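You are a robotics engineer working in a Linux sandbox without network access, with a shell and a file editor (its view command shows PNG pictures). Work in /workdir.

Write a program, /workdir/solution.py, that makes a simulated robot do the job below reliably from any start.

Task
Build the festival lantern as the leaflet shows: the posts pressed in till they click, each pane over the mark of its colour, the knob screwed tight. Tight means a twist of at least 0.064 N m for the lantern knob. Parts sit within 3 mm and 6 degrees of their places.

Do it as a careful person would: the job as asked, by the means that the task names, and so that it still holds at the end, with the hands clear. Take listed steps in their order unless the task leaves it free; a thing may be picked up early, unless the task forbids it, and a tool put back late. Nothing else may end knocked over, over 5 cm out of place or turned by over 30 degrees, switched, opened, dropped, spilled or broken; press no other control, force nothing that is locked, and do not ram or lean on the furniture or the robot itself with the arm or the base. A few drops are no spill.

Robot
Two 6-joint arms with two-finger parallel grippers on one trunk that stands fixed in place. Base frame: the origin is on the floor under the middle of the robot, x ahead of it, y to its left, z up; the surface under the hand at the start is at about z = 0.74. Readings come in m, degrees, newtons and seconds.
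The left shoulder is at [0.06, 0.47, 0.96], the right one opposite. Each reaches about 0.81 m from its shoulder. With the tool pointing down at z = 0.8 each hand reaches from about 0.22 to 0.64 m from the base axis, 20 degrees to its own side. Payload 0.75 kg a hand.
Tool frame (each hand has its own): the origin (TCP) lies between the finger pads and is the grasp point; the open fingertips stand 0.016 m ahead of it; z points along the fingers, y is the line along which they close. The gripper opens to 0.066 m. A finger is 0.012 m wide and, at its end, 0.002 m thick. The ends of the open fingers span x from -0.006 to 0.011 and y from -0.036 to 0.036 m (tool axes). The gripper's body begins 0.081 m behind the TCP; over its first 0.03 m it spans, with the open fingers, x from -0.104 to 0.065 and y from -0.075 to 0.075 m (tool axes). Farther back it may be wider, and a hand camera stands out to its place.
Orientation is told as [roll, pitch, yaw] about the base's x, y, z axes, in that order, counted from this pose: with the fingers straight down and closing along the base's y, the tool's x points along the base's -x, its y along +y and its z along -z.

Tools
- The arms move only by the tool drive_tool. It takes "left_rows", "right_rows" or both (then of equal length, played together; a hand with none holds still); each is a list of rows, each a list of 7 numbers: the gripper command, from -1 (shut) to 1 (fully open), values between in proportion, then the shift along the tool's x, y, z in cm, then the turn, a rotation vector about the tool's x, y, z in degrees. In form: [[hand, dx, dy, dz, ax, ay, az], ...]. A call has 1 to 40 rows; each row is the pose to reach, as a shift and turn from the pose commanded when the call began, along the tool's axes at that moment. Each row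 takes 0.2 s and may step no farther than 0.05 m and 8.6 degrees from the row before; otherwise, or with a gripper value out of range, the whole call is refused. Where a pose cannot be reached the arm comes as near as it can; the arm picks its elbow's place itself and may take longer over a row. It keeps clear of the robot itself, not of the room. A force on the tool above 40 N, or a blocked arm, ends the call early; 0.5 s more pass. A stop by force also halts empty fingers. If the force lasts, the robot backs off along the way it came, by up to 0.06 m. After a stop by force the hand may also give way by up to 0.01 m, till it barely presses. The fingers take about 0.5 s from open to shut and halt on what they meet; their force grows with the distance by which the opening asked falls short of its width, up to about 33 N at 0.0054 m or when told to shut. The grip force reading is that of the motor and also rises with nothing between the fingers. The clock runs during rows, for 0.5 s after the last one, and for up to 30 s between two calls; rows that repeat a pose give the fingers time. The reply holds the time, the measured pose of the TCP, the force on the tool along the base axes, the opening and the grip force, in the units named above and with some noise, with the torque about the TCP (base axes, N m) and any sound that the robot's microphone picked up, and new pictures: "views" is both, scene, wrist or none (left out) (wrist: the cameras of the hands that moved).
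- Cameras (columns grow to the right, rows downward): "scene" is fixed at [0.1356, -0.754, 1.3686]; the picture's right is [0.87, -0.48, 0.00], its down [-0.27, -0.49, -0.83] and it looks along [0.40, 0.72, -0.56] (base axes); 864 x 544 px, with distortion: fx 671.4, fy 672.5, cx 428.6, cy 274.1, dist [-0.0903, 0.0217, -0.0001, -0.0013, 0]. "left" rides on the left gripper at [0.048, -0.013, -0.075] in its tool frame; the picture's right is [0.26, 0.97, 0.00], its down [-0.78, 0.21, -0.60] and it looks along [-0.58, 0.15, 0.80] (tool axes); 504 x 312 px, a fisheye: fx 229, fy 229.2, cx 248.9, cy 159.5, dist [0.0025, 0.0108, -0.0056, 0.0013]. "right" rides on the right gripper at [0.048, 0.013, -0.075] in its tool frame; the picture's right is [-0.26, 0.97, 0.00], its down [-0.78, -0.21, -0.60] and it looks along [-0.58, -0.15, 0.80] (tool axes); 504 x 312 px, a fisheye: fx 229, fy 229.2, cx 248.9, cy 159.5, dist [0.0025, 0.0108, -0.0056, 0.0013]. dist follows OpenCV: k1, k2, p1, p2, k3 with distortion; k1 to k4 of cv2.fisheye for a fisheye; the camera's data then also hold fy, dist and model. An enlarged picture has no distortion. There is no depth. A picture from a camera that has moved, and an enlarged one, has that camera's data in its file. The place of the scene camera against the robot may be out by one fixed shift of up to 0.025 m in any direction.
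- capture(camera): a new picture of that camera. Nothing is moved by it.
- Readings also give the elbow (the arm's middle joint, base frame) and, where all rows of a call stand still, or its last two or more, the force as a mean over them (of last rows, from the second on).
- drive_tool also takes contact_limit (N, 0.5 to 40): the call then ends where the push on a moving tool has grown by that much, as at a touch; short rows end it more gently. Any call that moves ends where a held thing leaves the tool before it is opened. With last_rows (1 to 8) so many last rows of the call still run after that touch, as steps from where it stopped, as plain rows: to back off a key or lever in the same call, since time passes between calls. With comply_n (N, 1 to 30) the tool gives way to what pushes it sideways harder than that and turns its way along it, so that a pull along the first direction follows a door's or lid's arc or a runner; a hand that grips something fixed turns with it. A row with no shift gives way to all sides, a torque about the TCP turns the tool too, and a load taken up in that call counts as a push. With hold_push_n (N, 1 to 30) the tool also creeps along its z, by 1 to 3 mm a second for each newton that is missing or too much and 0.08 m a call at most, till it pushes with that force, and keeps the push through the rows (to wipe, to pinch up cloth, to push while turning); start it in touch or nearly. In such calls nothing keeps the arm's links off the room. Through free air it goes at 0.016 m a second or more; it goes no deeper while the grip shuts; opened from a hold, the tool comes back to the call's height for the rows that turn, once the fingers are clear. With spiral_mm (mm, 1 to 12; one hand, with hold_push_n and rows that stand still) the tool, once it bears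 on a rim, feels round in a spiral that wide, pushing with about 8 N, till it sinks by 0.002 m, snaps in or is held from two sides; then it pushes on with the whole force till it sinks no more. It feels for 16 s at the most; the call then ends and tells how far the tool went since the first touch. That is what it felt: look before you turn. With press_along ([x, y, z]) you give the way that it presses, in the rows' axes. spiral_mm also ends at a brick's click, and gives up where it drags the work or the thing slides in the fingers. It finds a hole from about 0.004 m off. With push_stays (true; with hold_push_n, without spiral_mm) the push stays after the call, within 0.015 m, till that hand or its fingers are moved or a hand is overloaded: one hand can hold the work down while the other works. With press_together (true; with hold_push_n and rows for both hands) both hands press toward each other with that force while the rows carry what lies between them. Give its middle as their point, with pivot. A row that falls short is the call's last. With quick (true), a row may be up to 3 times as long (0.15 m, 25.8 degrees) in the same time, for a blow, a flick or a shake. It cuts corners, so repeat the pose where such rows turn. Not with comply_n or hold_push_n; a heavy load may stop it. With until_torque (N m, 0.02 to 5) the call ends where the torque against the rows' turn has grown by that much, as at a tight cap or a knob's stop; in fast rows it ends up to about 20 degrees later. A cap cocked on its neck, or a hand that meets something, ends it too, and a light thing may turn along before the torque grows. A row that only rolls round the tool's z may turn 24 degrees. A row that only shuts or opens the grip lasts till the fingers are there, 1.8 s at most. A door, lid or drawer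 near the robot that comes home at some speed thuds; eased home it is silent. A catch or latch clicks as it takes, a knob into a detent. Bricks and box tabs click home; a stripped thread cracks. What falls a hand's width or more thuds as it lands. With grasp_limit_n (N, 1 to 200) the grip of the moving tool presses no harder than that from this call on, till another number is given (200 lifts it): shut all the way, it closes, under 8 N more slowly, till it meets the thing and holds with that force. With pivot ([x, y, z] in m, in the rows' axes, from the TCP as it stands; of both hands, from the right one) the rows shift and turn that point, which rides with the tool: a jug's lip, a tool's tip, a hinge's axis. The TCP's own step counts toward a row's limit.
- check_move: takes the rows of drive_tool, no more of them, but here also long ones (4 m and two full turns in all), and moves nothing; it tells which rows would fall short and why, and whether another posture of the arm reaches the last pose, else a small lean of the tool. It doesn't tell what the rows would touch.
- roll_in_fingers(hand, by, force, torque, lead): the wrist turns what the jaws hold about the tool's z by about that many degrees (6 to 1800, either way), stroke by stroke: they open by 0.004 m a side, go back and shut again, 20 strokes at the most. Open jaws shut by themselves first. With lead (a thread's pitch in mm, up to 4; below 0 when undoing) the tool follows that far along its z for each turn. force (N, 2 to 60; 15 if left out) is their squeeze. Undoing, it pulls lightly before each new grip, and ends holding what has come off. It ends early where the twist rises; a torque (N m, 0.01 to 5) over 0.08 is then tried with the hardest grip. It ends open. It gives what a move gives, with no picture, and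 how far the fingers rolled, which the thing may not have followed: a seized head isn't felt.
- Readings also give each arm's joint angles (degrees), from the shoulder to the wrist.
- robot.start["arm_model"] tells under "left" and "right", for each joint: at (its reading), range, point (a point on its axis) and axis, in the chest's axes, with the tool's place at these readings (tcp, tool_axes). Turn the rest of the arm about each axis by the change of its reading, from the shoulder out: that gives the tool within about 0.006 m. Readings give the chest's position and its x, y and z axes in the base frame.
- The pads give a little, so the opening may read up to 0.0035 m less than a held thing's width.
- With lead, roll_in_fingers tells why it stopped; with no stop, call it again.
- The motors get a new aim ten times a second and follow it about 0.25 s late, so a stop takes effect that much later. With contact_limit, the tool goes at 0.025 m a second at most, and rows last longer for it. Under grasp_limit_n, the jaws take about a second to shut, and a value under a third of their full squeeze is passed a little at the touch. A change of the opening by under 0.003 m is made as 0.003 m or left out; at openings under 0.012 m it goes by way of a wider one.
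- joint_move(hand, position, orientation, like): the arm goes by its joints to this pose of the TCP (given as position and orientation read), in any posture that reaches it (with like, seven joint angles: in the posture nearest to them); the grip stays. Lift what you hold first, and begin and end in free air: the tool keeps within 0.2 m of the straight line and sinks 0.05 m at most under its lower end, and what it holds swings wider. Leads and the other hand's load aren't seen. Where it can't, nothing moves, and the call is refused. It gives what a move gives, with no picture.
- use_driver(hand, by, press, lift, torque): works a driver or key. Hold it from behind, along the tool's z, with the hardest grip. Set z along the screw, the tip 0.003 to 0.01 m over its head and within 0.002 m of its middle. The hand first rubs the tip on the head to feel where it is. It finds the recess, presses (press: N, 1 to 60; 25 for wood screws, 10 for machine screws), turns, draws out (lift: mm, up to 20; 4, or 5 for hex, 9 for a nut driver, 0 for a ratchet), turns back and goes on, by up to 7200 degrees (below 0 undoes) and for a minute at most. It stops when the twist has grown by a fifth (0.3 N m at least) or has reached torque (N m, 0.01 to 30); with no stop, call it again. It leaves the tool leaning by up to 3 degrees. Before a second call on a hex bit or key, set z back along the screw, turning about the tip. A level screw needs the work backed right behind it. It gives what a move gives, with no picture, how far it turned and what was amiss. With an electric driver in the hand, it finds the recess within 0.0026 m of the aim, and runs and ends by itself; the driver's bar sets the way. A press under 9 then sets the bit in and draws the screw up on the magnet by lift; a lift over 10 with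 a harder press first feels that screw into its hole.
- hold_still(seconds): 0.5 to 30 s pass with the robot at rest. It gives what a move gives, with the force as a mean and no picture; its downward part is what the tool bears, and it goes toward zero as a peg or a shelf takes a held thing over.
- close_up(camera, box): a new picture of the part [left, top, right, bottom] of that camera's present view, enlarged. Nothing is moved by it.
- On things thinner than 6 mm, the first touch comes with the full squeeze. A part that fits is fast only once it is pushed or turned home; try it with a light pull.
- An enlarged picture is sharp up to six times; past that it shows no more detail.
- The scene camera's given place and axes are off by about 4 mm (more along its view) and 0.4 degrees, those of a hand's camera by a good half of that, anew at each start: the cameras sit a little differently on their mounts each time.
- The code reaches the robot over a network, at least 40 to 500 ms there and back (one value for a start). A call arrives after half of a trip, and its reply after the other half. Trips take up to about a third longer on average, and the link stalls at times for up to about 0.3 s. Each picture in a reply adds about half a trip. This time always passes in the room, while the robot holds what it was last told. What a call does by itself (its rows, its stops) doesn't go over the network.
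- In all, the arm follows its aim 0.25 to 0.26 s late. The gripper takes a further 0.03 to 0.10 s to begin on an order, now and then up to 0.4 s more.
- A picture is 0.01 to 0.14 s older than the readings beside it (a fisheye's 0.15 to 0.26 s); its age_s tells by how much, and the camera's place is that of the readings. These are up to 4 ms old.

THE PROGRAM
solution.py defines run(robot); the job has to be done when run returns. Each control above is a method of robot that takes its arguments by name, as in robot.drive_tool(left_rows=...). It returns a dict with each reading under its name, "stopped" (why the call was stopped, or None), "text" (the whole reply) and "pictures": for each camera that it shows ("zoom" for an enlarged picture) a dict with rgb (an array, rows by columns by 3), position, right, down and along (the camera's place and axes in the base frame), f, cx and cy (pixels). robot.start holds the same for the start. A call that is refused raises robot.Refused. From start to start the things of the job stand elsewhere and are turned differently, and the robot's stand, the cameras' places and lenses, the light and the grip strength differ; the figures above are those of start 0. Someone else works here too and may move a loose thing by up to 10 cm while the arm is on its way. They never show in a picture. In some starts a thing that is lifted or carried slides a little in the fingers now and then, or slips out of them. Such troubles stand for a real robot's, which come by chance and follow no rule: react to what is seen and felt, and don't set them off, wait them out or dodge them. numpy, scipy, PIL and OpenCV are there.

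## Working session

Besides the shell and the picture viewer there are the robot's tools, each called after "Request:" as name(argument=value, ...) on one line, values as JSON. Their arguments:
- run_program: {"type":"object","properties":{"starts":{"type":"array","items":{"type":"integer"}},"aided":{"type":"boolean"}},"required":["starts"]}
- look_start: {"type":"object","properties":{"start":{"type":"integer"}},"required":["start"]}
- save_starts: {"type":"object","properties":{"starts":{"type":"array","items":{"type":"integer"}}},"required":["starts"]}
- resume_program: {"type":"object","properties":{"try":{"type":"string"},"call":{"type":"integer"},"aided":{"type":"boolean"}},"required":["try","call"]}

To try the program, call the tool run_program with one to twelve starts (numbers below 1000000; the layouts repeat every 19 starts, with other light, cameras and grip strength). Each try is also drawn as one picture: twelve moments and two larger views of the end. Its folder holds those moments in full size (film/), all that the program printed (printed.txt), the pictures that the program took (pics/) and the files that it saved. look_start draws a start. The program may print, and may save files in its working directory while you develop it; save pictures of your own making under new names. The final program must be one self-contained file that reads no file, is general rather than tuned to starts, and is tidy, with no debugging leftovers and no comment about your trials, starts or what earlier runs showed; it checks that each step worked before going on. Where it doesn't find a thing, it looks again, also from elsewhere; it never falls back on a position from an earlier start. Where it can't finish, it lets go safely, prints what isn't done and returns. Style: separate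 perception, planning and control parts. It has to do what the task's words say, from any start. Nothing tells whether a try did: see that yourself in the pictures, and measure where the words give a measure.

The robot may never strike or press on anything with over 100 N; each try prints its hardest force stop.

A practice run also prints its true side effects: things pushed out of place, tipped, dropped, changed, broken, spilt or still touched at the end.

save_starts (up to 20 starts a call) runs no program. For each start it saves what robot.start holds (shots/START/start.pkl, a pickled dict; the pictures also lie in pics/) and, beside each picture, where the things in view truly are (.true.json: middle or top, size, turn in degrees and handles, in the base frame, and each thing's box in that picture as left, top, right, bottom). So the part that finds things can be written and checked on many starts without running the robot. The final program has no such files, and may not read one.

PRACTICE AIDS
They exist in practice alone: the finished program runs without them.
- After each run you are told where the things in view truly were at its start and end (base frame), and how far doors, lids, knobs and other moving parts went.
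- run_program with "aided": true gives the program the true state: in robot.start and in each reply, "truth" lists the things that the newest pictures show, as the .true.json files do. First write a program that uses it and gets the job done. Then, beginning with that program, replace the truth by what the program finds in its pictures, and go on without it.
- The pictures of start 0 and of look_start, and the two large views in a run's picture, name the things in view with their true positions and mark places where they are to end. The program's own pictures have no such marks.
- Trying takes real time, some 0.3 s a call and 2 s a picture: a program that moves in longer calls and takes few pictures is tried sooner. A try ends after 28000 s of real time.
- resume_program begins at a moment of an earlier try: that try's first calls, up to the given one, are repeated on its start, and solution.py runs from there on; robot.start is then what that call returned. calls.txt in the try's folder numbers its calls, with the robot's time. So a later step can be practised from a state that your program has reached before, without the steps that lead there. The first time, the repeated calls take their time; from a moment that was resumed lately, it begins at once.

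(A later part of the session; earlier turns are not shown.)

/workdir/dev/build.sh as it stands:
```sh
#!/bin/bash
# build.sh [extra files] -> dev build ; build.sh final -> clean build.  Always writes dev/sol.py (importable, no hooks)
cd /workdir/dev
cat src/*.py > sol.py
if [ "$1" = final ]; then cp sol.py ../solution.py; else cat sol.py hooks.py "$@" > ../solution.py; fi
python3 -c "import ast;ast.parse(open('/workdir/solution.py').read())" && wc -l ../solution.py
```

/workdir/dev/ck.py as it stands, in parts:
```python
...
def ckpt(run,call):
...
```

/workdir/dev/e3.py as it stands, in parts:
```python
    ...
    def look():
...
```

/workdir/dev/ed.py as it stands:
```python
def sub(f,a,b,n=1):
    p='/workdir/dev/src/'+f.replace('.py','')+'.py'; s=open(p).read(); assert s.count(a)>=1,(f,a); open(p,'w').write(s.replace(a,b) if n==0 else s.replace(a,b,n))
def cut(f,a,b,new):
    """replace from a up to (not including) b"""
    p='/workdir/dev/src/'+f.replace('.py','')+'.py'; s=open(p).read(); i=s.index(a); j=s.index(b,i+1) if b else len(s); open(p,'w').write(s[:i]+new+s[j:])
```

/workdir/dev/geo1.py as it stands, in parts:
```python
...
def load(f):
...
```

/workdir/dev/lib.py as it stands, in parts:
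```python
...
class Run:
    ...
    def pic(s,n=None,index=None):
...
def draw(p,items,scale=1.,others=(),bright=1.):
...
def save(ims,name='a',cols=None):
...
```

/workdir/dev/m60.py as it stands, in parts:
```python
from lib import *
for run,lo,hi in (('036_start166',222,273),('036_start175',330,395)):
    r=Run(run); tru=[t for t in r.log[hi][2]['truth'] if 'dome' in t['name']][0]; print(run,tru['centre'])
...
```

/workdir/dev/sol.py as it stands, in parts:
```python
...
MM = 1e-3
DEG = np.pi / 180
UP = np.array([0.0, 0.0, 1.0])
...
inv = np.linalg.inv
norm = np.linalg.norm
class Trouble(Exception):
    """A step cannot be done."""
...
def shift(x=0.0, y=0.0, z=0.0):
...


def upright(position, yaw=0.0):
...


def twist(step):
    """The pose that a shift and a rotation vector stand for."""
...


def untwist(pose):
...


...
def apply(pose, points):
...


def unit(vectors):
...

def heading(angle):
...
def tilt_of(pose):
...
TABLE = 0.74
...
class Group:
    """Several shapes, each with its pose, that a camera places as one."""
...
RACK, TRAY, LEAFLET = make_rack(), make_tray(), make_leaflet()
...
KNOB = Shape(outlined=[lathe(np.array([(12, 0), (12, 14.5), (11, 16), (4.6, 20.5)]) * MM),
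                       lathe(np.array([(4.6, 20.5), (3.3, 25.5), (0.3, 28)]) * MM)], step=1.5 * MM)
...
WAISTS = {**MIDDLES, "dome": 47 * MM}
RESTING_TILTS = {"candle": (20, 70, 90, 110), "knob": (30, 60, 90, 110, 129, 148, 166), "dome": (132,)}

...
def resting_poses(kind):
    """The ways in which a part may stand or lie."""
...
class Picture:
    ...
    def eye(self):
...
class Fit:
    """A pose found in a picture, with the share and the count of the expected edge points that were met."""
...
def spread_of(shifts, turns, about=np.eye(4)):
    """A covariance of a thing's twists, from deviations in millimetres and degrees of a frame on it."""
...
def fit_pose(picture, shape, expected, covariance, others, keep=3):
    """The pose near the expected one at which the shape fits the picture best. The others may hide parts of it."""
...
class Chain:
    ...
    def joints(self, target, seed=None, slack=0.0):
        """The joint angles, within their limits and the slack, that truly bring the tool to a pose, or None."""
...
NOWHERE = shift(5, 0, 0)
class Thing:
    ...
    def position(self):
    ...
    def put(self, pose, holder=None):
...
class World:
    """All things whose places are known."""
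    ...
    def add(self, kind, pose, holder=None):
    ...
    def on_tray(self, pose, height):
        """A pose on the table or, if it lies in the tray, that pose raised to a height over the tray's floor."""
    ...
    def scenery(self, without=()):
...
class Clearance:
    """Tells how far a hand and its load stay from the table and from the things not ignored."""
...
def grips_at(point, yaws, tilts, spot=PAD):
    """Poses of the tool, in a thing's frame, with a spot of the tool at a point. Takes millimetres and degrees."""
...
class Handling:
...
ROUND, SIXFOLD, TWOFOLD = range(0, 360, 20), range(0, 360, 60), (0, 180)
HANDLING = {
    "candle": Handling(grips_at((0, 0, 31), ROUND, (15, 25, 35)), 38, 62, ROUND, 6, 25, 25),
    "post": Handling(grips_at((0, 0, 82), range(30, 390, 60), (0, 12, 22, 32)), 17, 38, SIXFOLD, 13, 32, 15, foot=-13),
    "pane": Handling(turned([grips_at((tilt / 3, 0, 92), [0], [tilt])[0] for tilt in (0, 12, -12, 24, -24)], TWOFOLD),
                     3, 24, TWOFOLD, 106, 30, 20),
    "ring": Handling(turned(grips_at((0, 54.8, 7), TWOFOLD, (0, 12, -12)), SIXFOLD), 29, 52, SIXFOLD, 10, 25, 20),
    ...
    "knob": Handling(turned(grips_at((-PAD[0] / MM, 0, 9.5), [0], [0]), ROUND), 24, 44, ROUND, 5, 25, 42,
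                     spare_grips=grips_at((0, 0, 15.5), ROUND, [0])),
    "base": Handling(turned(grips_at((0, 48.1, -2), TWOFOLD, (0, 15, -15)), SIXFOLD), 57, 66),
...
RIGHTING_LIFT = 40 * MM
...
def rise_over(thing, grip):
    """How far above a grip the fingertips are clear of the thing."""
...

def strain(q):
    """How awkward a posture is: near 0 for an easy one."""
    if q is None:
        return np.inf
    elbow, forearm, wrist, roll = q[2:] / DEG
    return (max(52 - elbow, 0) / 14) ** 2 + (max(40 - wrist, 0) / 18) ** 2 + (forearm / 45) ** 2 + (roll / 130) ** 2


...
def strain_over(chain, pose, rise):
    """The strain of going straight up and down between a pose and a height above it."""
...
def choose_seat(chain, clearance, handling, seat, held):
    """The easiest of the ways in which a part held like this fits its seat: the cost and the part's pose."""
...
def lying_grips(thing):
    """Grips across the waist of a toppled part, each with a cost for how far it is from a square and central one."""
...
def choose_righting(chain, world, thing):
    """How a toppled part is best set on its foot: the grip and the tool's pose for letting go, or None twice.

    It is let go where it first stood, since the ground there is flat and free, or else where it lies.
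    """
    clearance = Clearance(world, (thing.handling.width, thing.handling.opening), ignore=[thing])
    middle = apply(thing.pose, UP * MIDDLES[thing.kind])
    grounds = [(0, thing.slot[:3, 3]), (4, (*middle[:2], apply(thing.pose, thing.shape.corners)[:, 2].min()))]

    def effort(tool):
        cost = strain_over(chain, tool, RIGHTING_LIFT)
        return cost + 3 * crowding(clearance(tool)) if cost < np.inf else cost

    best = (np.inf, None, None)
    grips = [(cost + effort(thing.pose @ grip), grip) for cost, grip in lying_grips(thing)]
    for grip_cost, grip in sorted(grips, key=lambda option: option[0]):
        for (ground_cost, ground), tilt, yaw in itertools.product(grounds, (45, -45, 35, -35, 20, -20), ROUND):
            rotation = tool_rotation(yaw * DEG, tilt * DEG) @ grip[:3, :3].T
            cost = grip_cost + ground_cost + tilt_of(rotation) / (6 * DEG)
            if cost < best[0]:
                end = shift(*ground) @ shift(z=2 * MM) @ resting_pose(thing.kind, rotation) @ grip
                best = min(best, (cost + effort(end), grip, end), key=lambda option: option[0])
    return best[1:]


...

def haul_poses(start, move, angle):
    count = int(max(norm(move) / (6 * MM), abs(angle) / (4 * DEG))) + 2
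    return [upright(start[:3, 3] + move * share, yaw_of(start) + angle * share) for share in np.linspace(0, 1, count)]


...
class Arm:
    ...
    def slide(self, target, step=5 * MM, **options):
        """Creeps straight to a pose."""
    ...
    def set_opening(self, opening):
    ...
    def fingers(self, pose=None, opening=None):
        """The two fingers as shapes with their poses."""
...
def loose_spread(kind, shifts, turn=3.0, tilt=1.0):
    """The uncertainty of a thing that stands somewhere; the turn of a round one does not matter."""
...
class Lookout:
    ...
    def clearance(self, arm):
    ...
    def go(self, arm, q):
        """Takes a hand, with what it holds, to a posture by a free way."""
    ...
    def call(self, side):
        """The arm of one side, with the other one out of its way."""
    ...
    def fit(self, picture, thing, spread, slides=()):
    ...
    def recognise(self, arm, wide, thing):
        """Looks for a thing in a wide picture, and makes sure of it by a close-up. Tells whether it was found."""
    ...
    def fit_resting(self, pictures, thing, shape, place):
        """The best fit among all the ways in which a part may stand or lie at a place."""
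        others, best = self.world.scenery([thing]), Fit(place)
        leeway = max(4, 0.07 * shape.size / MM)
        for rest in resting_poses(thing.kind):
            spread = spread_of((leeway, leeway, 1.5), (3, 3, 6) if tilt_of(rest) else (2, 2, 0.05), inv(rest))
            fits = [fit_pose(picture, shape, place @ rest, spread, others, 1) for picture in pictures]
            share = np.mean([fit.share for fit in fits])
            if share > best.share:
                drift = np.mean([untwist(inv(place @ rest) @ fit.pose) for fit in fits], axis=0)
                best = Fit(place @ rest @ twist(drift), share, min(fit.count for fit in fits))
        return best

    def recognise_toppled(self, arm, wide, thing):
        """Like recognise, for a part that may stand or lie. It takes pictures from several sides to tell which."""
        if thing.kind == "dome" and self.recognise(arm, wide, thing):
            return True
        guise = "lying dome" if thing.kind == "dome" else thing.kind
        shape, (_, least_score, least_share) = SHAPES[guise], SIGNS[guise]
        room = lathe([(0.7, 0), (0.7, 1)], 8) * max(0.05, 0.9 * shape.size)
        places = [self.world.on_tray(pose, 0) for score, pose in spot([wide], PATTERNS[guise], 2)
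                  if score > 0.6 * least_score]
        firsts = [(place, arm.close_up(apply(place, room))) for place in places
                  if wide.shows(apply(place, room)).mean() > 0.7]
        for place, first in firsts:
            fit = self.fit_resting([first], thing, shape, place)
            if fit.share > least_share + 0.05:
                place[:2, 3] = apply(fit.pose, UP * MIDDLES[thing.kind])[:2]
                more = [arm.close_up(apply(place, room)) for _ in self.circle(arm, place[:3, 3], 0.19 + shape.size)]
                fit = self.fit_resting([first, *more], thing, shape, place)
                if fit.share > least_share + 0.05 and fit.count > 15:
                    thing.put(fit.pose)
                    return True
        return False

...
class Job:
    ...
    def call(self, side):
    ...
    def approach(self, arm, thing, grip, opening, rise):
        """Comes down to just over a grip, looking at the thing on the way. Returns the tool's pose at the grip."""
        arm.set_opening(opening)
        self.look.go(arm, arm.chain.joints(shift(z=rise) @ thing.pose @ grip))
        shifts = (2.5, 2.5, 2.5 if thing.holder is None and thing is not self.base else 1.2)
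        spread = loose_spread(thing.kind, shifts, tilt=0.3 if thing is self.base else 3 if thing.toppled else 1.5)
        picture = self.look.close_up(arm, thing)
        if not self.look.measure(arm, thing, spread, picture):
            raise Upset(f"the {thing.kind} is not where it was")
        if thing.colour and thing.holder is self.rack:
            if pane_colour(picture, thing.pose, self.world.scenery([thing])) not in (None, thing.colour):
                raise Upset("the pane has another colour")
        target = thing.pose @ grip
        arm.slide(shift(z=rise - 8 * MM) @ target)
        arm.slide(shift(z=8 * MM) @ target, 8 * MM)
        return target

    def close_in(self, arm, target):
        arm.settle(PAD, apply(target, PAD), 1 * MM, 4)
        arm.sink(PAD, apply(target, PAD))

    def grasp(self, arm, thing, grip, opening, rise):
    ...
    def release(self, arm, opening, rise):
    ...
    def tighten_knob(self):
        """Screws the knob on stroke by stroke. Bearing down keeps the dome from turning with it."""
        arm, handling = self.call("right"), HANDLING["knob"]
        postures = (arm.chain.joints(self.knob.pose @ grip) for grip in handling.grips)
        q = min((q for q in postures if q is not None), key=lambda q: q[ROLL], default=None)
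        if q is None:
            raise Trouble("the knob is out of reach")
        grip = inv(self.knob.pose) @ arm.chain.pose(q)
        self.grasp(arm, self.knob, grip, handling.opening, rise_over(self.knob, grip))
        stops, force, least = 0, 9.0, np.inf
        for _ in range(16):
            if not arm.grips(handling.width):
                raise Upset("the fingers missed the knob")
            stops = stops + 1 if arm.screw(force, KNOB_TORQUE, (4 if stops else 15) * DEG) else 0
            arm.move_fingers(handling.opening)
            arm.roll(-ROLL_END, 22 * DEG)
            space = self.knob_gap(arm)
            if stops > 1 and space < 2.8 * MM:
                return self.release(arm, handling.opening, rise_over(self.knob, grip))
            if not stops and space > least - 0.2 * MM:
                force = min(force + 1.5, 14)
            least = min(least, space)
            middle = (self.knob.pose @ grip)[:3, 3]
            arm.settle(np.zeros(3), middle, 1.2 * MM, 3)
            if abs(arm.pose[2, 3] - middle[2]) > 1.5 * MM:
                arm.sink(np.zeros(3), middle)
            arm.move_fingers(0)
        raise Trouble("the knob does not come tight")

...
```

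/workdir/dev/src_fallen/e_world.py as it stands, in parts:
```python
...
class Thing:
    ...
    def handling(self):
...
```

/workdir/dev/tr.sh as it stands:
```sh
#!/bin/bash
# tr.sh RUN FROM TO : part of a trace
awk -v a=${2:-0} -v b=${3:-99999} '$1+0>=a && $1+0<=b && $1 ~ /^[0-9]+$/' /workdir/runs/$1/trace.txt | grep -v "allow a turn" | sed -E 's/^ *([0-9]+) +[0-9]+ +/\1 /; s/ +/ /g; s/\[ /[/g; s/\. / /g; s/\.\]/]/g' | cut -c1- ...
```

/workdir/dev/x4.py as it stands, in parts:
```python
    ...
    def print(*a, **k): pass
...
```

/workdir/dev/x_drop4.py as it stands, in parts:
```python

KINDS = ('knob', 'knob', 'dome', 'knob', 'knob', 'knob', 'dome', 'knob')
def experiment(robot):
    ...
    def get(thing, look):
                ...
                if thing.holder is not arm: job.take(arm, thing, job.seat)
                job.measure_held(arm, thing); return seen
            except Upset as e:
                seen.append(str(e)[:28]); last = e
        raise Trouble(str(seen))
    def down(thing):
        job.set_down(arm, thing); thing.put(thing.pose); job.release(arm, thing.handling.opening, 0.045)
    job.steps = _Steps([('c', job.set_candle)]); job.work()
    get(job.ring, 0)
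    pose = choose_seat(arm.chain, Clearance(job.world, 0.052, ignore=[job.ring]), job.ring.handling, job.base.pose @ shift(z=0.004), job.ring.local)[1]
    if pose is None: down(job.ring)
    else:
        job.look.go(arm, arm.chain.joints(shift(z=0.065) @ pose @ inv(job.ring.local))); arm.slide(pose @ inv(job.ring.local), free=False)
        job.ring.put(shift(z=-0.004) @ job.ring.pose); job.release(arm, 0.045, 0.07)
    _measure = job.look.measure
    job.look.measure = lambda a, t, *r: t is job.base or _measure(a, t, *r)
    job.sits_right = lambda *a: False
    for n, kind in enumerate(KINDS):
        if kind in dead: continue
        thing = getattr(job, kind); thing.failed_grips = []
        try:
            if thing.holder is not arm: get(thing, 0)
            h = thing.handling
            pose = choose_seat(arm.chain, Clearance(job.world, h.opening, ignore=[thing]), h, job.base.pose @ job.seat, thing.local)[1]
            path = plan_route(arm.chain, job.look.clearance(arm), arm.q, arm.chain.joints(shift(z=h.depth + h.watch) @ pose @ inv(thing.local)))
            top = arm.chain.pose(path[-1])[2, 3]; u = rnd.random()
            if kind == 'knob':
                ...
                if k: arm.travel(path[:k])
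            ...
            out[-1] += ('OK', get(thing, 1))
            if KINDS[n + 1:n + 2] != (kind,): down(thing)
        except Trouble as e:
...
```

Request:
run_program(starts=[188,166,171,179], aided=true)

```text
start 188: the program ran to its end; ended at 999 s after 502 calls; force stops 0; side effects: none; picture: runs/039_start188/film.png
truly, at the start (base frame, m): lantern base middle [0.355, -0.099, 0.751], turned 87.0 degrees; electric candle middle [0.397, -0.257, 0.773], turned -108.0 degrees; pink lantern pane middle [0.361, 0.26, 0.796], turned -95.0 degrees; orange lantern pane middle [0.224, 0.271, 0.796], turned -95.0 degrees; teal lantern pane middle [0.407, 0.257, 0.796], turned -95.0 degrees; pink lantern pane middle [0.453, 0.253, 0.796], turned -95.0 degrees; orange lantern pane middle [0.315, 0.264, 0.796], turned -95.0 degrees; teal lantern pane middle [0.27, 0.268, 0.796], turned -95.0 degrees; lantern crown ring middle [0.262, -0.34, 0.757], turned -90.0 degrees; lantern dome middle [0.411, -0.365, 0.777], turned 117.0 degrees; lantern post middle [0.214, 0.152, 0.81], turned -95.0 degrees; lantern post middle [0.26, 0.148, 0.81], turned -95.0 degrees; lantern post middle [0.306, 0.144, 0.81], turned -95.0 degrees; lantern post middle [0.352, 0.141, 0.81], turned -95.0 degrees; lantern post middle [0.397, 0.137, 0.81], turned -95.0 degrees; lantern post middle [0.443, 0.133, 0.81], turned -95.0 degrees
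truly, at the end (base frame, m): lantern base middle [0.314, -0.018, 0.751], turned 29.0 degrees; electric candle middle [0.315, -0.018, 0.783], turned -18.0 degrees; pink lantern pane middle [0.361, 0.26, 0.796], turned -95.0 degrees; orange lantern pane middle [0.224, 0.271, 0.796], turned -95.0 degrees; teal lantern pane middle [0.407, 0.257, 0.796], turned -95.0 degrees; pink lantern pane middle [0.453, 0.253, 0.796], turned -95.0 degrees; orange lantern pane middle [0.315, 0.264, 0.796], turned -95.0 degrees; teal lantern pane middle [0.27, 0.268, 0.796], turned -95.0 degrees; lantern crown ring middle [0.256, -0.34, 0.757], turned -92.0 degrees; lantern dome middle [0.374, -0.361, 0.767], turned -93.0 degrees; lantern post middle [0.214, 0.152, 0.81], turned -95.0 degrees; lantern post middle [0.26, 0.148, 0.81], turned -95.0 degrees; lantern post middle [0.306, 0.144, 0.81], turned -95.0 degrees; lantern post middle [0.352, 0.141, 0.81], turned -95.0 degrees; lantern post middle [0.397, 0.137, 0.81], turned -95.0 degrees; lantern post middle [0.443, 0.133, 0.81], turned -95.0 degrees
left to do 0 []
real 953 s pics 164 cpu 197

start 166: the program ran to its end; ended at 1441 s after 627 calls; force stops 2, the hardest at 41 N; side effects: none; picture: runs/039_start166/film.png
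truly, at the start (base frame, m): lantern base middle [0.425, -0.002, 0.751], turned 30.0 degrees; electric candle middle [0.686, -0.346, 0.769], turned 154.0 degrees; pink lantern pane middle [0.462, 0.315, 0.796], turned -99.0 degrees; orange lantern pane middle [0.325, 0.336, 0.796], turned -99.0 degrees; teal lantern pane middle [0.507, 0.308, 0.796], turned -99.0 degrees; pink lantern pane middle [0.553, 0.301, 0.796], turned -99.0 degrees; orange lantern pane middle [0.416, 0.322, 0.796], turned -99.0 degrees; teal lantern pane middle [0.371, 0.329, 0.796], turned -99.0 degrees; lantern crown ring middle [0.362, -0.29, 0.757], turned -90.0 degrees; lantern dome middle [0.498, -0.29, 0.776], turned -90.0 degrees; lantern post middle [0.307, 0.217, 0.81], turned -99.0 degrees; lantern post middle [0.353, 0.21, 0.81], turned -99.0 degrees; lantern post middle [0.398, 0.203, 0.81], turned -99.0 degrees; lantern post middle [0.444, 0.196, 0.81], turned -99.0 degrees; lantern post middle [0.489, 0.189, 0.81], turned -99.0 degrees; lantern post middle [0.535, 0.183, 0.81], turned -99.0 degrees
truly, at the end (base frame, m): lantern base middle [0.308, -0.016, 0.751], turned 27.0 degrees; pink lantern pane middle [0.462, 0.315, 0.796], turned -99.0 degrees; orange lantern pane middle [0.325, 0.336, 0.796], turned -99.0 degrees; teal lantern pane middle [0.507, 0.308, 0.796], turned -99.0 degrees; pink lantern pane middle [0.553, 0.301, 0.796], turned -99.0 degrees; orange lantern pane middle [0.416, 0.322, 0.796], turned -99.0 degrees; teal lantern pane middle [0.371, 0.329, 0.796], turned -99.0 degrees; lantern crown ring middle [0.385, -0.269, 0.757], turned -90.0 degrees; lantern dome middle [0.518, -0.194, 0.767], turned 80.0 degrees; lantern post middle [0.307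, 0.217, 0.81], turned -99.0 degrees; lantern post middle [0.353, 0.21, 0.81], turned -99.0 degrees; lantern post middle [0.398, 0.203, 0.81], turned -99.0 degrees; lantern post middle [0.444, 0.196, 0.81], turned -99.0 degrees; lantern post middle [0.489, 0.189, 0.81], turned -99.0 degrees; lantern post middle [0.535, 0.183, 0.81], turned -99.0 degrees; lantern knob middle [0.565, -0.295, 0.756], turned -179.0 degrees
left to do 0 []
real 1315 s pics 212 cpu 270

start 171: the program ran to its end; ended at 992 s after 523 calls; force stops 0; side effects: none; picture: runs/039_start171/film.png
truly, at the start (base frame, m): lantern base middle [0.466, 0.046, 0.751], turned -140.0 degrees; electric candle middle [0.555, -0.152, 0.773], turned -90.0 degrees; pink lantern pane middle [0.514, 0.369, 0.796], turned -92.0 degrees; orange lantern pane middle [0.376, 0.373, 0.796], turned -92.0 degrees; teal lantern pane middle [0.56, 0.367, 0.796], turned -92.0 degrees; pink lantern pane middle [0.606, 0.366, 0.796], turned -92.0 degrees; orange lantern pane middle [0.468, 0.37, 0.796], turned -92.0 degrees; teal lantern pane middle [0.422, 0.371, 0.796], turned -92.0 degrees; lantern crown ring middle [0.412, -0.24, 0.757], turned -90.0 degrees; lantern dome middle [0.556, -0.291, 0.776], turned 67.0 degrees; lantern post middle [0.373, 0.253, 0.81], turned -92.0 degrees; lantern post middle [0.419, 0.251, 0.81], turned -92.0 degrees; lantern post middle [0.465, 0.25, 0.81], turned -92.0 degrees; lantern post middle [0.511, 0.249, 0.81], turned -92.0 degrees; lantern post middle [0.557, 0.247, 0.81], turned -92.0 degrees; lantern post middle [0.603, 0.246, 0.81], turned -92.0 degrees
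truly, at the end (base frame, m): lantern base middle [0.347, -0.022, 0.751], turned -149.0 degrees; electric candle middle [0.348, -0.022, 0.783], turned -59.0 degrees; pink lantern pane middle [0.514, 0.369, 0.796], turned -92.0 degrees; orange lantern pane middle [0.376, 0.373, 0.796], turned -92.0 degrees; teal lantern pane middle [0.56, 0.367, 0.796], turned -92.0 degrees; pink lantern pane middle [0.606, 0.366, 0.796], turned -92.0 degrees; orange lantern pane middle [0.468, 0.37, 0.796], turned -92.0 degrees; teal lantern pane middle [0.422, 0.371, 0.796], turned -92.0 degrees; lantern crown ring middle [0.422, -0.223, 0.757], turned -86.0 degrees; lantern dome middle [0.563, -0.267, 0.776], turned -74.0 degrees; lantern post middle [0.373, 0.253, 0.81], turned -92.0 degrees; lantern post middle [0.419, 0.251, 0.81], turned -92.0 degrees; lantern post middle [0.465, 0.25, 0.81], turned -92.0 degrees; lantern post middle [0.511, 0.249, 0.81], turned -92.0 degrees; lantern post middle [0.557, 0.247, 0.81], turned -92.0 degrees; lantern post middle [0.603, 0.246, 0.81], turned -92.0 degrees
left to do 0 []
real 960 s pics 205 cpu 200

start 179: the program ran to its end; ended at 648 s after 337 calls; force stops 0; side effects: none; picture: runs/039_start179/film.png
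truly, at the start (base frame, m): lantern base middle [0.404, 0.092, 0.751], turned 29.0 degrees; electric candle middle [0.666, -0.153, 0.769], turned -180.0 degrees; pink lantern pane middle [0.45, 0.417, 0.796], turned -89.0 degrees; orange lantern pane middle [0.312, 0.414, 0.796], turned -89.0 degrees; teal lantern pane middle [0.496, 0.417, 0.796], turned -89.0 degrees; pink lantern pane middle [0.542, 0.418, 0.796], turned -89.0 degrees; orange lantern pane middle [0.404, 0.416, 0.796], turned -89.0 degrees; teal lantern pane middle [0.358, 0.415, 0.796], turned -89.0 degrees; lantern crown ring middle [0.362, -0.19, 0.757], turned -90.0 degrees; lantern dome middle [0.376, -0.371, 0.772], turned -39.0 degrees; lantern post middle [0.314, 0.294, 0.81], turned -89.0 degrees; lantern post middle [0.36, 0.295, 0.81], turned -89.0 degrees; lantern post middle [0.406, 0.296, 0.81], turned -89.0 degrees; lantern post middle [0.452, 0.297, 0.81], turned -89.0 degrees; lantern post middle [0.498, 0.297, 0.81], turned -89.0 degrees; lantern post middle [0.544, 0.298, 0.81], turned -89.0 degrees
truly, at the end (base frame, m): lantern base middle [0.296, 0.028, 0.751], turned 27.0 degrees; electric candle middle [0.296, 0.028, 0.783], turned -53.0 degrees; pink lantern pane middle [0.45, 0.417, 0.796], turned -89.0 degrees; orange lantern pane middle [0.312, 0.414, 0.796], turned -89.0 degrees; teal lantern pane middle [0.496, 0.417, 0.796], turned -89.0 degrees; pink lantern pane middle [0.542, 0.418, 0.796], turned -89.0 degrees; orange lantern pane middle [0.404, 0.416, 0.796], turned -89.0 degrees; teal lantern pane middle [0.358, 0.415, 0.796], turned -89.0 degrees; lantern crown ring middle [0.36, -0.188, 0.757], turned -91.0 degrees; lantern dome middle [0.228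, -0.363, 0.772], turned 49.0 degrees; lantern post middle [0.314, 0.294, 0.81], turned -89.0 degrees; lantern post middle [0.36, 0.295, 0.81], turned -89.0 degrees; lantern post middle [0.406, 0.296, 0.81], turned -89.0 degrees; lantern post middle [0.452, 0.297, 0.81], turned -89.0 degrees; lantern post middle [0.498, 0.297, 0.81], turned -89.0 degrees; lantern post middle [0.544, 0.298, 0.81], turned -89.0 degrees
left to do 0 []
real 662 s pics 118 cpu 144
```

```bash
cd /workdir && for r in runs/039_*; do echo == $r; cat $r/drops.txt | cut -c1-230; grep -E "stopped in row" $r/trace.txt | grep -v "left the tool" | cut -c1-130; done
```

```text
== runs/039_start166
(126, 'knob', [467, -363, 975], None, 'OK', [1])
(160, 'knob', [467, -364, 830], None, 'OK', [0])
(212, 'dome', 77, ([466, -252, 767], 132), 'OK', [131, 'the dome is not where it was', 132])
(303, 'knob', [455, -331, 980], None, 'OK', [89])
(360, 'knob', [463, -361, 979], None, 'OK', [1])
(393, 'knob', [467, -383, 979], None)
(485, 'knob', 'FAILED', "[89, 'the fingers cannot get at th', 87, 'the fingers cannot get at th', 89, 'the fingers cannot get at th', 88, 'the fingers cannot get at th', 88, '")
(501, 'dome', 78, ([495, -312, 767], 132))
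(625, 'dome', 'FAILED', "[132, 'the fingers missed the dome', 132, 'the dome is not where it was', 131, 'the fingers missed the dome', 132, 'stopped in row 7 (right hand', 131")
 601  1383    ! drive_tool stopped in row 7 (right hand): the force on the tool passed its limit at 41 N (the readings are from af
 601  1383    RAISE Upset stopped in row 7 (right hand): the force on the tool passed its limit at 41 N (the readings are from aft
 625  1437    ! drive_tool stopped in row 7 (right hand): the force on the tool passed its limit at 40 N (the readings are from af
 625  1437    RAISE Upset stopped in row 7 (right hand): the force on the tool passed its limit at 40 N (the readings are from aft
== runs/039_start171
(126, 'knob', [497, -327, 978], None)
(228, 'knob', 'FAILED', "[127, 'the fingers cannot get at th', 148, 'the fingers missed the knob', 127, 'the fingers cannot get at th', 127, 'the fingers cannot get at th', 12")
(243, 'dome', 78, ([548, -332, 767], 132), 'OK', [130, 'the fingers missed the dome', 131, 'stopped in row 9 (right hand', 130, 'the fingers cannot get at th', 127])
(470, 'dome', 78, ([545, -335, 767], 132), 'OK', [131])
== runs/039_start179
(187, 'knob', 'FAILED', "['the fingers cannot get at th', 0, 'the fingers cannot get at th', 1, 'the fingers cannot get at th', 1, 'the fingers cannot get at th', 0, 'the fing")
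(203, 'dome', 77, ([360, -353, 763], 132), 'OK', [130, 'stopped in row 2 (right hand', 130])
(306, 'dome', 76, ([228, -364, 772], 0), 'OK', [0])
== runs/039_start188
(157, 'knob', [292, -531, 917], None, 'OK', [0])
(190, 'knob', [292, -424, 988], None, 'OK', [1])
(243, 'dome', 79, ([396, -388, 767], 132), 'OK', [131])
(311, 'knob', [302, -419, 799], None)
(403, 'knob', 'FAILED', "[112, 'the fingers cannot get at th', 111, 'the fingers cannot get at th', 113, 'the fingers cannot get at th', 112, 'the fingers cannot get at th', 1")
(418, 'dome', 78, ([395, -365, 767], 132))
(500, 'dome', 'FAILED', "[11, 'the dome is not where it was', 2, 'the dome is not where it was', 130, 'the fingers missed the dome', 8, 'the dome is not where it was', 6, 'the")
```

```bash
cd /workdir/dev && python3 - <<'EOF'
from lib import *
ims=[]
for run,kind,c in (('166','knob',485),('171','knob',228),('188','knob',403),('179','knob',187)):
    r=Run('039_start'+run); f=[f for f in r.fits if f['members'][0][0]=='tray' and f['call']<=c][-1]
    p=r.pic(index=f['index'][0]); ims.append(draw(p,[(Group([(TRAY,np.eye(4))]),f['pose'])],.5,[],1.15))
for run,kind,c in (('166','knob',485),('171','knob',228),('188','knob',403),('179','knob',187)):
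    r=Run('039_start'+run); fs=[f for f in r.fits if f['members'][0][0]==kind and f['call']<=c]; f=max((f for f in fs if f['call']==fs[-1]['call']),key=lambda f:f['share'])
    p=r.pic(index=f['index'][0]); ims.append(draw(p,[(Group([(KNOB,np.eye(4))]),f['pose'])],.5,[],1.15))
    t=[f for f in r.fits if f['members'][0][0]=='tray' and f['call']<=c][-1]['pose']; L=inv(t)@f['pose']; print(run,apply(L,UP*.008)*1e3,L[:3,2],f['pose'][:3,3])
save(ims,cols=4)
EOF
cd ..; for a in "166 518 625" "171 255 330"; do set -- $a; W=125 dev/tr.sh 039_start$1 $2 $3 | grep -A9 "> stand_up" | grep -E "stand_up|fit#|move_fingers|RAISE|creep| go " | cut -c1-125 | head -${N:-22}; done
```

```text
166 [122.87 -18.05  16.32] [ 0.12  0.99 -0.01] [ 0.54 -0.32  0.76]
171 [-92.29 -73.87  17.72] [ 0.79 -0.17 -0.59] [ 0.37 -0.31  0.76]
188 [ 26.18 -44.61  16.77] [-0.48  0.78 -0.4 ] [ 0.33 -0.4   0.76]
179 [44.33 -9.39 13.18] [ 0.01 -0.01  1.  ] [ 0.46 -0.2   0.74]
521 > stand_up right dome
522 go [501.5 -329.6 816.3] [1 33 107 63 52 -127]
523 fit#5681 lying dome pic 523 share 0.67 n 87 [6.8 6.2 -0.4 2.8 2.2 -2.9] at [513 -284.4 789.9]
524 creep 4 miss [0.6 1.2 -0 0 0.2 -0 ] F [-2.2 0.2 0.7] op 47.6
525 creep 4 miss [1.3 0.2 0.6 0.1 -0.2 -0.2] F [-1.5 0.3 2 ] op 47.6
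526 creep 2 miss [1.2 -0.4 0.1 -0.2 -0.3 0 ] F [-3 -0.4 1.3] op 47.6
527 move_fingers op 0.0 f 26
529 move_fingers op 47.8 f 0
548 > stand_up right dome
549 go [516.6 -289.6 814.2] [8 33 108 73 41 -123]
550 fit#5774 lying dome pic 550 share 0.39 n 43 [3.3 0.4 1.6 2.6 0.6 -1.7] at [533.6 -252.8 790.6]
550 RAISE Upset the dome is not where it was
551 creep 4 miss [0.5 -0.6 1.1 -0.3 -0.5 0 ] F [1.8 -0.1 -2.6] op 47.8
552 go [266.6 -107.6 956.3] [61 8 101 -1 63 -2]
553 go [292.7 -60.8 1003 ] [61 16 80 -1 75 -2]
568 > stand_up right dome
569 go [540 -285.8 814.3] [6 50 71 44 79 57]
570 fit#5867 lying dome pic 570 share 0.72 n 136 [-0.7 1.9 -1.4 2.4 10 -10.8] at [533.3 -239.4 788.6]
571 creep 5 miss [1.3 -2.2 -1 -0.2 -0.1 -0 ] F [1.4 -0.4 1.7] op 47.8
572 creep 3 miss [1.4 -0.7 0.2 0.1 -0.1 -0.1] F [-3.8 -0.2 1.7] op 47.8
573 creep 2 miss [0.8 0.4 -0 0.1 -0.1 -0.2] F [-3.9 -1.2 2.3] op 47.8
574 move_fingers op 0.0 f 26
267 > stand_up right dome
268 go [568.7 -339.1 822.5] [9 56 49 15 92 36]
269 fit#2789 lying dome pic 269 share 0.70 n 158 [-0.2 4 -6.5 -1.8 3.5 -4 ] at [528.4 -316.5 784.9]
270 creep 6 miss [-1.3 0.3 -2.2 0 0.4 -0.2] F [-6.3 -1.1 0.5] op 47.8
271 creep 3 miss [-1.7 -1.7 -3.5 -0.2 0.3 0.4] F [-1.6 -0.2 1.9] op 47.8
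272 creep 2 miss [1.4 -1 2.9 -0.1 -0.1 -0.4] F [-6.3 -2.5 5.3] op 48.3
273 move_fingers op 0.0 f 26
275 move_fingers op 47.6 f 0
294 > stand_up right dome
295 go [554.7 -327.9 820.7] [9 52 57 17 86 40]
296 fit#2882 lying dome pic 296 share 0.68 n 155 [-2.4 6.3 -0.1 -5.5 6.4 -8.4] at [514.8 -300 787.8]
297 creep 6 miss [1 -1.8 0.9 -0 -0 0.3] F [-5.7 -2.2 1.2] op 47.8
298 creep 4 miss [1.2 2.4 -1.5 -0 -0.5 0.7] F [1.2 -0.4 1.2] op 47.6
299 creep 2 miss [-0 0.4 -0.8 -0 -0.1 -0.5] F [1.1 0.9 0.8] op 47.6
300 move_fingers op 21.1 f 33
```

View /workdir/tmp/a.png

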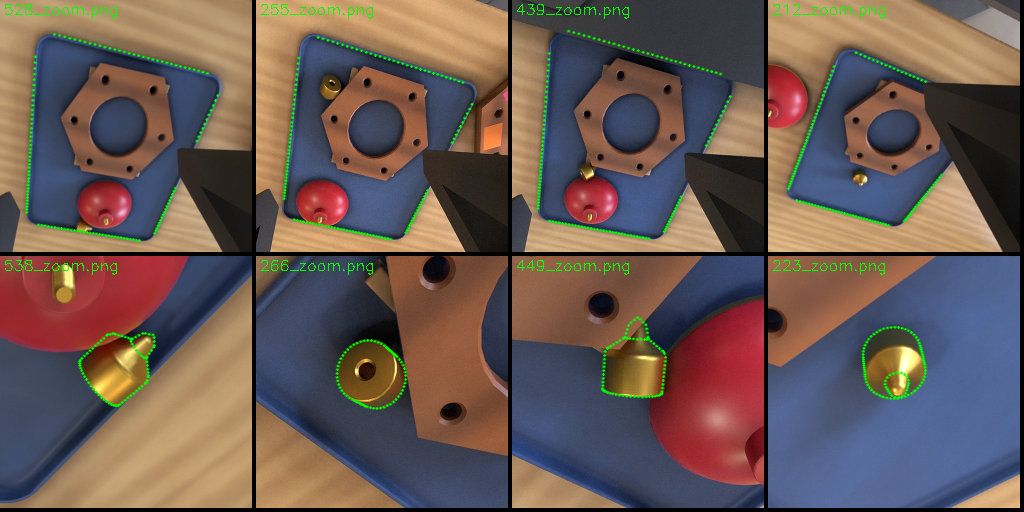

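```bash
cd /workdir; W=130 dev/tr.sh 039_start166 594 601 | grep -vE "fit#.*pic 59[0-4]" | tail -12; cd dev; cat ck.py | head -20; python3 - <<'EOF'
from lib import *
r=Run('039_start166')
for c in (600,601,624,625):
    n,k,rep=r.log[c]; print(c,rep['right_position'],rep['right_joint angles'],rep['right_force'],len(k.get('right_rows',[])))
for run in ('039_start179','037_start179'):
    r=Run(run); ch=r.arms['right'].chain; h=HANDLING['knob']
    for xy in ((.296,.028),(.296,.025),(.296,.021),(.285,.028)):
        seat=shift(*xy,.762+.171); print(run,xy,'%.3f'%norm(np.array(xy)-ch.shoulder[:2]),min(strain_over(ch,seat@g,h.depth+h.watch) for g in h.grips))
EOF
```

```text
597 fit#5957 lying dome pic 597 share 0.22 n 73 [8.3 2.4 0.6 -0 1.5 -0.1] at [503.3 -203.8 792.6]
597 fit#5960 lying dome pic 595 share 0.15 n 41 [11.8 -4.5 0.6 1.4 2 4.4] at [504.3 -214.4 792.5]
597 fit#5961 lying dome pic 597 share 0.18 n 63 [8.7 5.3 0.8 -0.8 3 -2.5] at [501.3 -204.5 792.7]
597 > take right dome
597 > stand_up right dome
597 > approach right dome 0.0480 0.0400
598 go [489.2 -224.9 828.5] [29 28 103 5 31 -14]
599 fit#5962 lying dome pic 599 share 0.55 n 79 [0.4 2.5 3.2 0.9 -3.1 1.2] at [512.7 -204.9 792.8]
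600 creep 6 miss [9.6 5.9 25.4 1.9 -2.8 -0.7] F [-5.4 -4.3 26.2] op 48.1
601 ! drive_tool stopped in row 7 (right hand): the force on the tool passed its limit at 41 N (the readings are from after the st
601 RAISE Upset stopped in row 7 (right hand): the force on the tool passed its limit at 41 N (the readings are from after the sto
601 > take_stock
from lib import *
import io, sol
class U(pickle.Unpickler):
    def persistent_load(self,s):
        w=s.split(); return None if s in('robot','none') else SHAPES[w[1]] if w[0]=='shape' else getattr(sol,w[1])
def ckpt(run,call):
    d=pickle.load(open('/workdir/runs/%s/log.pkl'%run,'rb'))
    c=max(k for k in d['ckpt'] if k<=call)
    return U(io.BytesIO(d['ckpt'][c])).load(),d
600 [0.487, -0.22, 0.8256] [29.5, 26.0, 0.0, 104.8, 4.9, 24.9, -15.0] [-5.4, -4.3, 26.2] 7
601 [0.4919, -0.217, 0.8252] [29.4, 26.3, 0.0, 105.3, 6.5, 21.8, -16.4] [-0.5, -0.1, 4.6] 8
624 [0.4985, -0.2139, 0.824] [29.0, 28.4, 0.0, 100.7, 6.9, 27.5, -15.0] [-4.8, -4.6, 27.9] 6
625 [0.5058, -0.208, 0.8218] [29.0, 29.2, 0.0, 100.6, 9.1, 24.2, -16.6] [1.6, 1.3, -1.9] 7
039_start179 (0.296, 0.028) 0.551 inf
039_start179 (0.296, 0.025) 0.548 inf
039_start179 (0.296, 0.021) 0.545 inf
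039_start179 (0.285, 0.028) 0.547 inf
037_start179 (0.296, 0.028) 0.551 inf
037_start179 (0.296, 0.025) 0.548 inf
037_start179 (0.296, 0.021) 0.545 inf
037_start179 (0.285, 0.028) 0.547 inf
```

```bash
cd /workdir/dev; python3 - <<'EOF'
from ck import *
r=Run('037_start179'); ch=r.arms['right'].chain; h=HANDLING['knob']; u=unit(np.array([.236,.491]))
for kind,z,rise in (('knob',.171,.047),('knob',.171,.03),('knob',.171,.012),('dome',.111,.031),('ring',.106,.03)):
    print(kind,rise,max(d for d in np.arange(.5,.66,.002) if min(strain_over(ch,shift(*(ch.shoulder[:2]+u*d),.762+z)@g,rise) for g in HANDLING[kind].grips)<np.inf).round(3))
out=[]
for f in sorted(glob.glob('../runs/03[457]_*/log.pkl')):
    d=pickle.load(open(f,'rb')); kn=[x for x in d['fits'] if x['members'][0][0]=='knob' and x['call']>400]
    if not kn: continue
    b=[x for x in d['fits'] if x['members'][0][0]=='base' and x['call']<kn[0]['call'] and x['share']>.5][-1]
    out.append((int(f.split('start')[1][:3])%19,int(1e3*norm(b['pose'][:2,3]-ch.shoulder[:2]))))
print(sorted(out))
print([(x['call'],(x['pose'][:2,3]*1e3).round().tolist()) for x in r.fits if x['members'][0][0]=='base' and x['call']>60][::5])
job,_=ckpt('037_start179',200); print(job.place)
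EOF
```

```text
knob 0.047 0.542
knob 0.03 0.55
knob 0.012 0.556
dome 0.031 0.66
ring 0.03 0.646
[(0, 528), (1, 525), (2, 526), (3, 524), (4, 520), (5, 452), (6, 453), (7, 498), (8, 544), (9, 493), (10, 520), (11, 526), (12, 512), (13, 525), (13, 527), (14, 525), (14, 525), (15, 526), (16, 499), (17, 516), (18, 441)]
[(65, [292.0, 27.0]), (141, [295.0, 24.0]), (214, [295.0, 25.0]), (285, [295.0, 25.0]), (361, [295.0, 26.0]), (410, [294.0, 26.0]), (442, [294.0, 25.0]), (487, [293.0, 22.0]), (533, [292.0, 22.0]), (584, [293.0, 22.0]), (647, [293.0, 22.0]), (694, [291.0, 21.0])]
[0.29 0.03 0.74]
```

```bash
cd /workdir/dev; cat > /tmp/e6.py <<'EOF'
import sys; sys.path.insert(0, '/workdir/dev')
from ed import *
sub('e_world', 'spare_grips=grips_at((0, 0, 15.5), ROUND, [0])),', 'spare_grips=[grip for z in (9.5, 15.5) for grip in grips_at((0, 0, z), ROUND, (0, 8, 16))]),')
cut('h_job', '''        arm, handling = self.call("right"), HANDLING["knob"]''', '        self.grasp(arm, self.knob, grip', '''        handling = self.knob.handling
        options = [(*choose_screwing(arm.chain, self.knob), arm.side) for arm in self.arms.values()]
        _, grip, side = min(options, key=lambda option: option[0] + (option[2] != self.side))
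        if grip is None:
            raise Trouble("the knob is out of reach")
        arm = self.call(side)
''')
sub('e_world', 'def haul_poses(', '''def choose_screwing(chain, knob):
    """The grip along the knob's axis from which the wrist can roll on farthest: the cost and the grip."""
    postures = [(chain.joints(shift(z=rise_over(knob, grip) + 4 * MM) @ knob.pose @ grip), grip)
                for grip in knob.handling.grips]
    q, grip = min(postures, key=lambda option: np.inf if option[0] is None else option[0][-1])
    return (np.inf, None) if q is None else (strain(q), grip)


def haul_poses(''')
cut('h_job', '        arm.set_opening(opening)\n        self.look.go(arm, arm.chain.joints(shift(z=rise)', '        shifts = (2.5', '''        arm.set_opening(opening)
        self.look.go(arm, arm.chain.joints(short_of(thing, grip, rise)))
''')
cut('h_job', '        target = thing.pose @ grip\n', '    def close_in', '''        arm.slide(short_of(thing, grip, rise - 8 * MM))
        arm.slide(short_of(thing, grip, 8 * MM), 8 * MM)
        return thing.pose @ grip

''')
sub('h_job', '''        spread = loose_spread(thing.kind, shifts, tilt=0.3 if thing is self.base else 3 if thing.toppled else 1.5)
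''', '''        spread = loose_spread(thing.kind, shifts, tilt=0.3 if thing is self.base else 3 if thing.toppled else 1.5)
''')
sub('e_world', 'def strain(q):', '''def short_of(thing, grip, distance):
    """The tool's pose so far before a grip. It comes from above, but to a toppled part along its fingers."""
    return thing.pose @ grip @ shift(z=-distance) if thing.toppled else shift(z=distance) @ thing.pose @ grip


def strain(q):''')
sub('e_world', '''    best = (np.inf, None, None)
    grips = [(cost + effort(thing.pose @ grip), grip) for cost, grip in lying_grips(thing)]
''', '''    def can_come(grip):
        return chain.joints(short_of(thing, grip, RIGHTING_LIFT)) is not None and passage(thing.pose @ grip) > 0

    best = (np.inf, None, None)
    grips = [(cost + effort(thing.pose @ grip), grip) for cost, grip in lying_grips(thing) if can_come(grip)]
''')
sub('e_world', '''    clearance = Clearance(world, (thing.handling.width, thing.handling.opening), ignore=[thing])
    middle =''', '''    clearance = Clearance(world, (thing.handling.width, thing.handling.opening), ignore=[thing])
    passage = Clearance(world, (thing.handling.width + 8 * MM, thing.handling.opening))
    middle =''')
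sub('b_shapes', '"dome": (132,)', '"dome": (13, 132)')
cut('g_look', '        others, best = self.world.scenery([thing]), Fit(place)', '    def recognise_toppled', '''        others, leeway = self.world.scenery([thing]), np.array([4, 4, 1.5]) * max(1, shape.size / 0.06)

        def agreed(pose):
            ground = inv(pose) @ place
            spread = spread_of(leeway, (3, 3, 6) if tilt_of(pose) > 8 * DEG else (2, 2, 0.05), ground)
            fits = [fit_pose(picture, shape, pose, spread, others, 1) for picture in pictures]
            drift = np.mean([untwist(inv(pose) @ fit.pose) for fit in fits], axis=0)
            return Fit(pose @ twist(drift), np.mean([fit.share for fit in fits]), min(fit.count for fit in fits))

        best = sorted((agreed(place @ rest) for rest in resting_poses(thing.kind)), key=lambda fit: -fit.share)[:4]
        return max(best + [agreed(fit.pose) for fit in best], key=lambda fit: fit.share)

''')
sub('g_look', '''        if thing.kind == "dome" and self.recognise(arm, wide, thing):
            return True
''', '')
s = open('x_drop4.py').read()
i, j = s.index("    get(job.ring, 0)"), s.index("    _measure = ")
s = s[:i] + '''    def stow(thing, z):
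        if thing.holder is not arm: get(thing, 0)
        pose = choose_seat(arm.chain, lambda T: 1, thing.handling, job.base.pose @ shift(z=z), thing.local)[1]
        job.look.go(arm, arm.chain.joints(shift(z=0.065) @ pose @ inv(thing.local))); arm.slide(pose @ inv(thing.local), free=False)
        thing.put(thing.pose); job.release(arm, 0.045, 0.07)
    stow(job.ring, 0.008)
''' + s[j:]
s = s.replace("('knob', 'knob', 'dome', 'knob', 'knob', 'knob', 'dome', 'knob')", "('dome',) * 2 + ('knob',) * 6")
s = s.replace("            if KINDS[n + 1:n + 2] != (kind,): down(thing)", "            if n == 1: stow(thing, 0.056)")
s = s.replace("job.base.pose @ job.seat, thing.local)[1]\n            path", "job.base.pose @ seats[kind], thing.local)[1]\n            path")
s = s.replace("            if n == 1: stow(thing, 0.056)", '''            if n == 1:
                cl = job.look.clearance(arm); T = [shift(*job.base.position[:2], TABLE + 0.003) @ shift(*(0.15 * heading(a * DEG))) @ upright((0, 0, 0), y * DEG) @ inv(thing.local) for a in (0, 20, -20, 40) for y in ROUND]
                T = min(T, key=lambda T: strain_over(arm.chain, T, 0.05) + 300 * (0.025 - min(cl(shift(z=0.022) @ T), 0.025)))
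                job.look.go(arm, arm.chain.joints(shift(z=0.04) @ T)); arm.slide(T, free=False); thing.put(thing.pose); job.release(arm, 0.048, 0.045)''')
open('x_drop4.py', 'w').write(s)
EOF
python3 /tmp/e6.py; ./build.sh x_drop4.py; python3 m60.py | cut -c1-120 | grep -v "share 0.00" | awk '{print $1,$8,$9,$10,$11,$12,$13,$14,$15,$16}'; python3 - <<'EOF'
from lib import *
r=Run('036_start166'); ch=r.arms['right'].chain; tf=[f for f in r.fits if f['members'][0][0]=='tray'][-1]
print([a.roll_sense for a in r.arms.values()])
w=World(); w.floor=TABLE; w.add('tray',tf['pose'])
for kind in ('dome','knob'):
    d=w.add(kind,NOWHERE); d.slot=w.on_tray(shift(.45,-.29,TABLE),0)
    for at in [(.44,-.27)]+[(.44,-.39),(.565,-.3)]*(kind=='knob'):
        out=[]; t=time.time()
        for rest in [p for p in resting_poses(kind) if tilt_of(p)>.4][::(1 if kind=='dome' else 6)]:
            d.put(w.on_tray(shift(*at,TABLE),0)@rest); g,e=choose_righting(ch,w,d)
            out.append('%d>%s'%(tilt_of(rest)/DEG+.5,'-' if g is None else int(tilt_of(e@inv(g))/DEG)))
        print(kind,*out,'%.1fs each'%((time.time()-t)/len(out)))
    d.put(NOWHERE)
for xy in ((.296,.028),(.296,.021),(.317,-.011),(.341,-.027),(.288,-.002)):
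    d.put(shift(*xy,.931)); print(xy,[(s,round(float(choose_screwing(a.chain,d)[0]),2)) for s,a in r.arms.items()])
EOF
```

```text
2666 ../solution.py
036_start166         
275_zoom.png share 0.59 n 119 tilt 133 bear -137 c
285_zoom.png share 0.54 n 108 tilt 132 bear -139 c
286_zoom.png share 0.54 n 106 tilt 132 bear -138 c
291_zoom.png share 0.62 n 148 tilt 132 bear -137 c
036_start175         
370_zoom.png share 0.68 n 152 tilt 133 bear 146 c
371_zoom.png share 0.65 n 137 tilt 133 bear 146 c
377_zoom.png share 0.67 n 125 tilt 133 bear 146 c
378_zoom.png share 0.67 n 125 tilt 133 bear 146 c
381_zoom.png share 0.61 n 177 tilt 134 bear 147 c
382_zoom.png share 0.65 n 190 tilt 134 bear 147 c
[np.float64(-1.0), np.float64(1.0)]
dome 132>- 132>- 132>- 132>- 132>42 132>42 132>42 132>42 132>42 132>- 132>42 132>42 132>42 132>42 132>42 132>- 0.3s each
knob 30>14 30>4 60>5 60>5 60>4 90>10 90>0 90>25 90>0 110>20 110>45 110>20 129>48 129>64 129>38 148>58 148>58 166>76 1.4s each
knob 30>4 30>4 60>5 60>15 60>4 90>10 90>10 90>25 90>10 110>20 110>65 110>20 129>41 129>83 129>38 148>59 148>58 166>76 1.4s each
knob 30>5 30>9 60>19 60>15 60>13 90>46 90>17 90>- 90>45 110>47 110>66 110>45 129>65 129>65 129>83 148>68 148>83 166>76 0.8s each
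(0.296, 0.028) [('left', 1.49), ('right', inf)]
(0.296, 0.021) [('left', 1.48), ('right', 2.94)]
(0.317, -0.011) [('left', 3.01), ('right', 1.65)]
(0.341, -0.027) [('left', inf), ('right', 1.67)]
(0.288, -0.002) [('left', 1.5), ('right', 1.5)]
```

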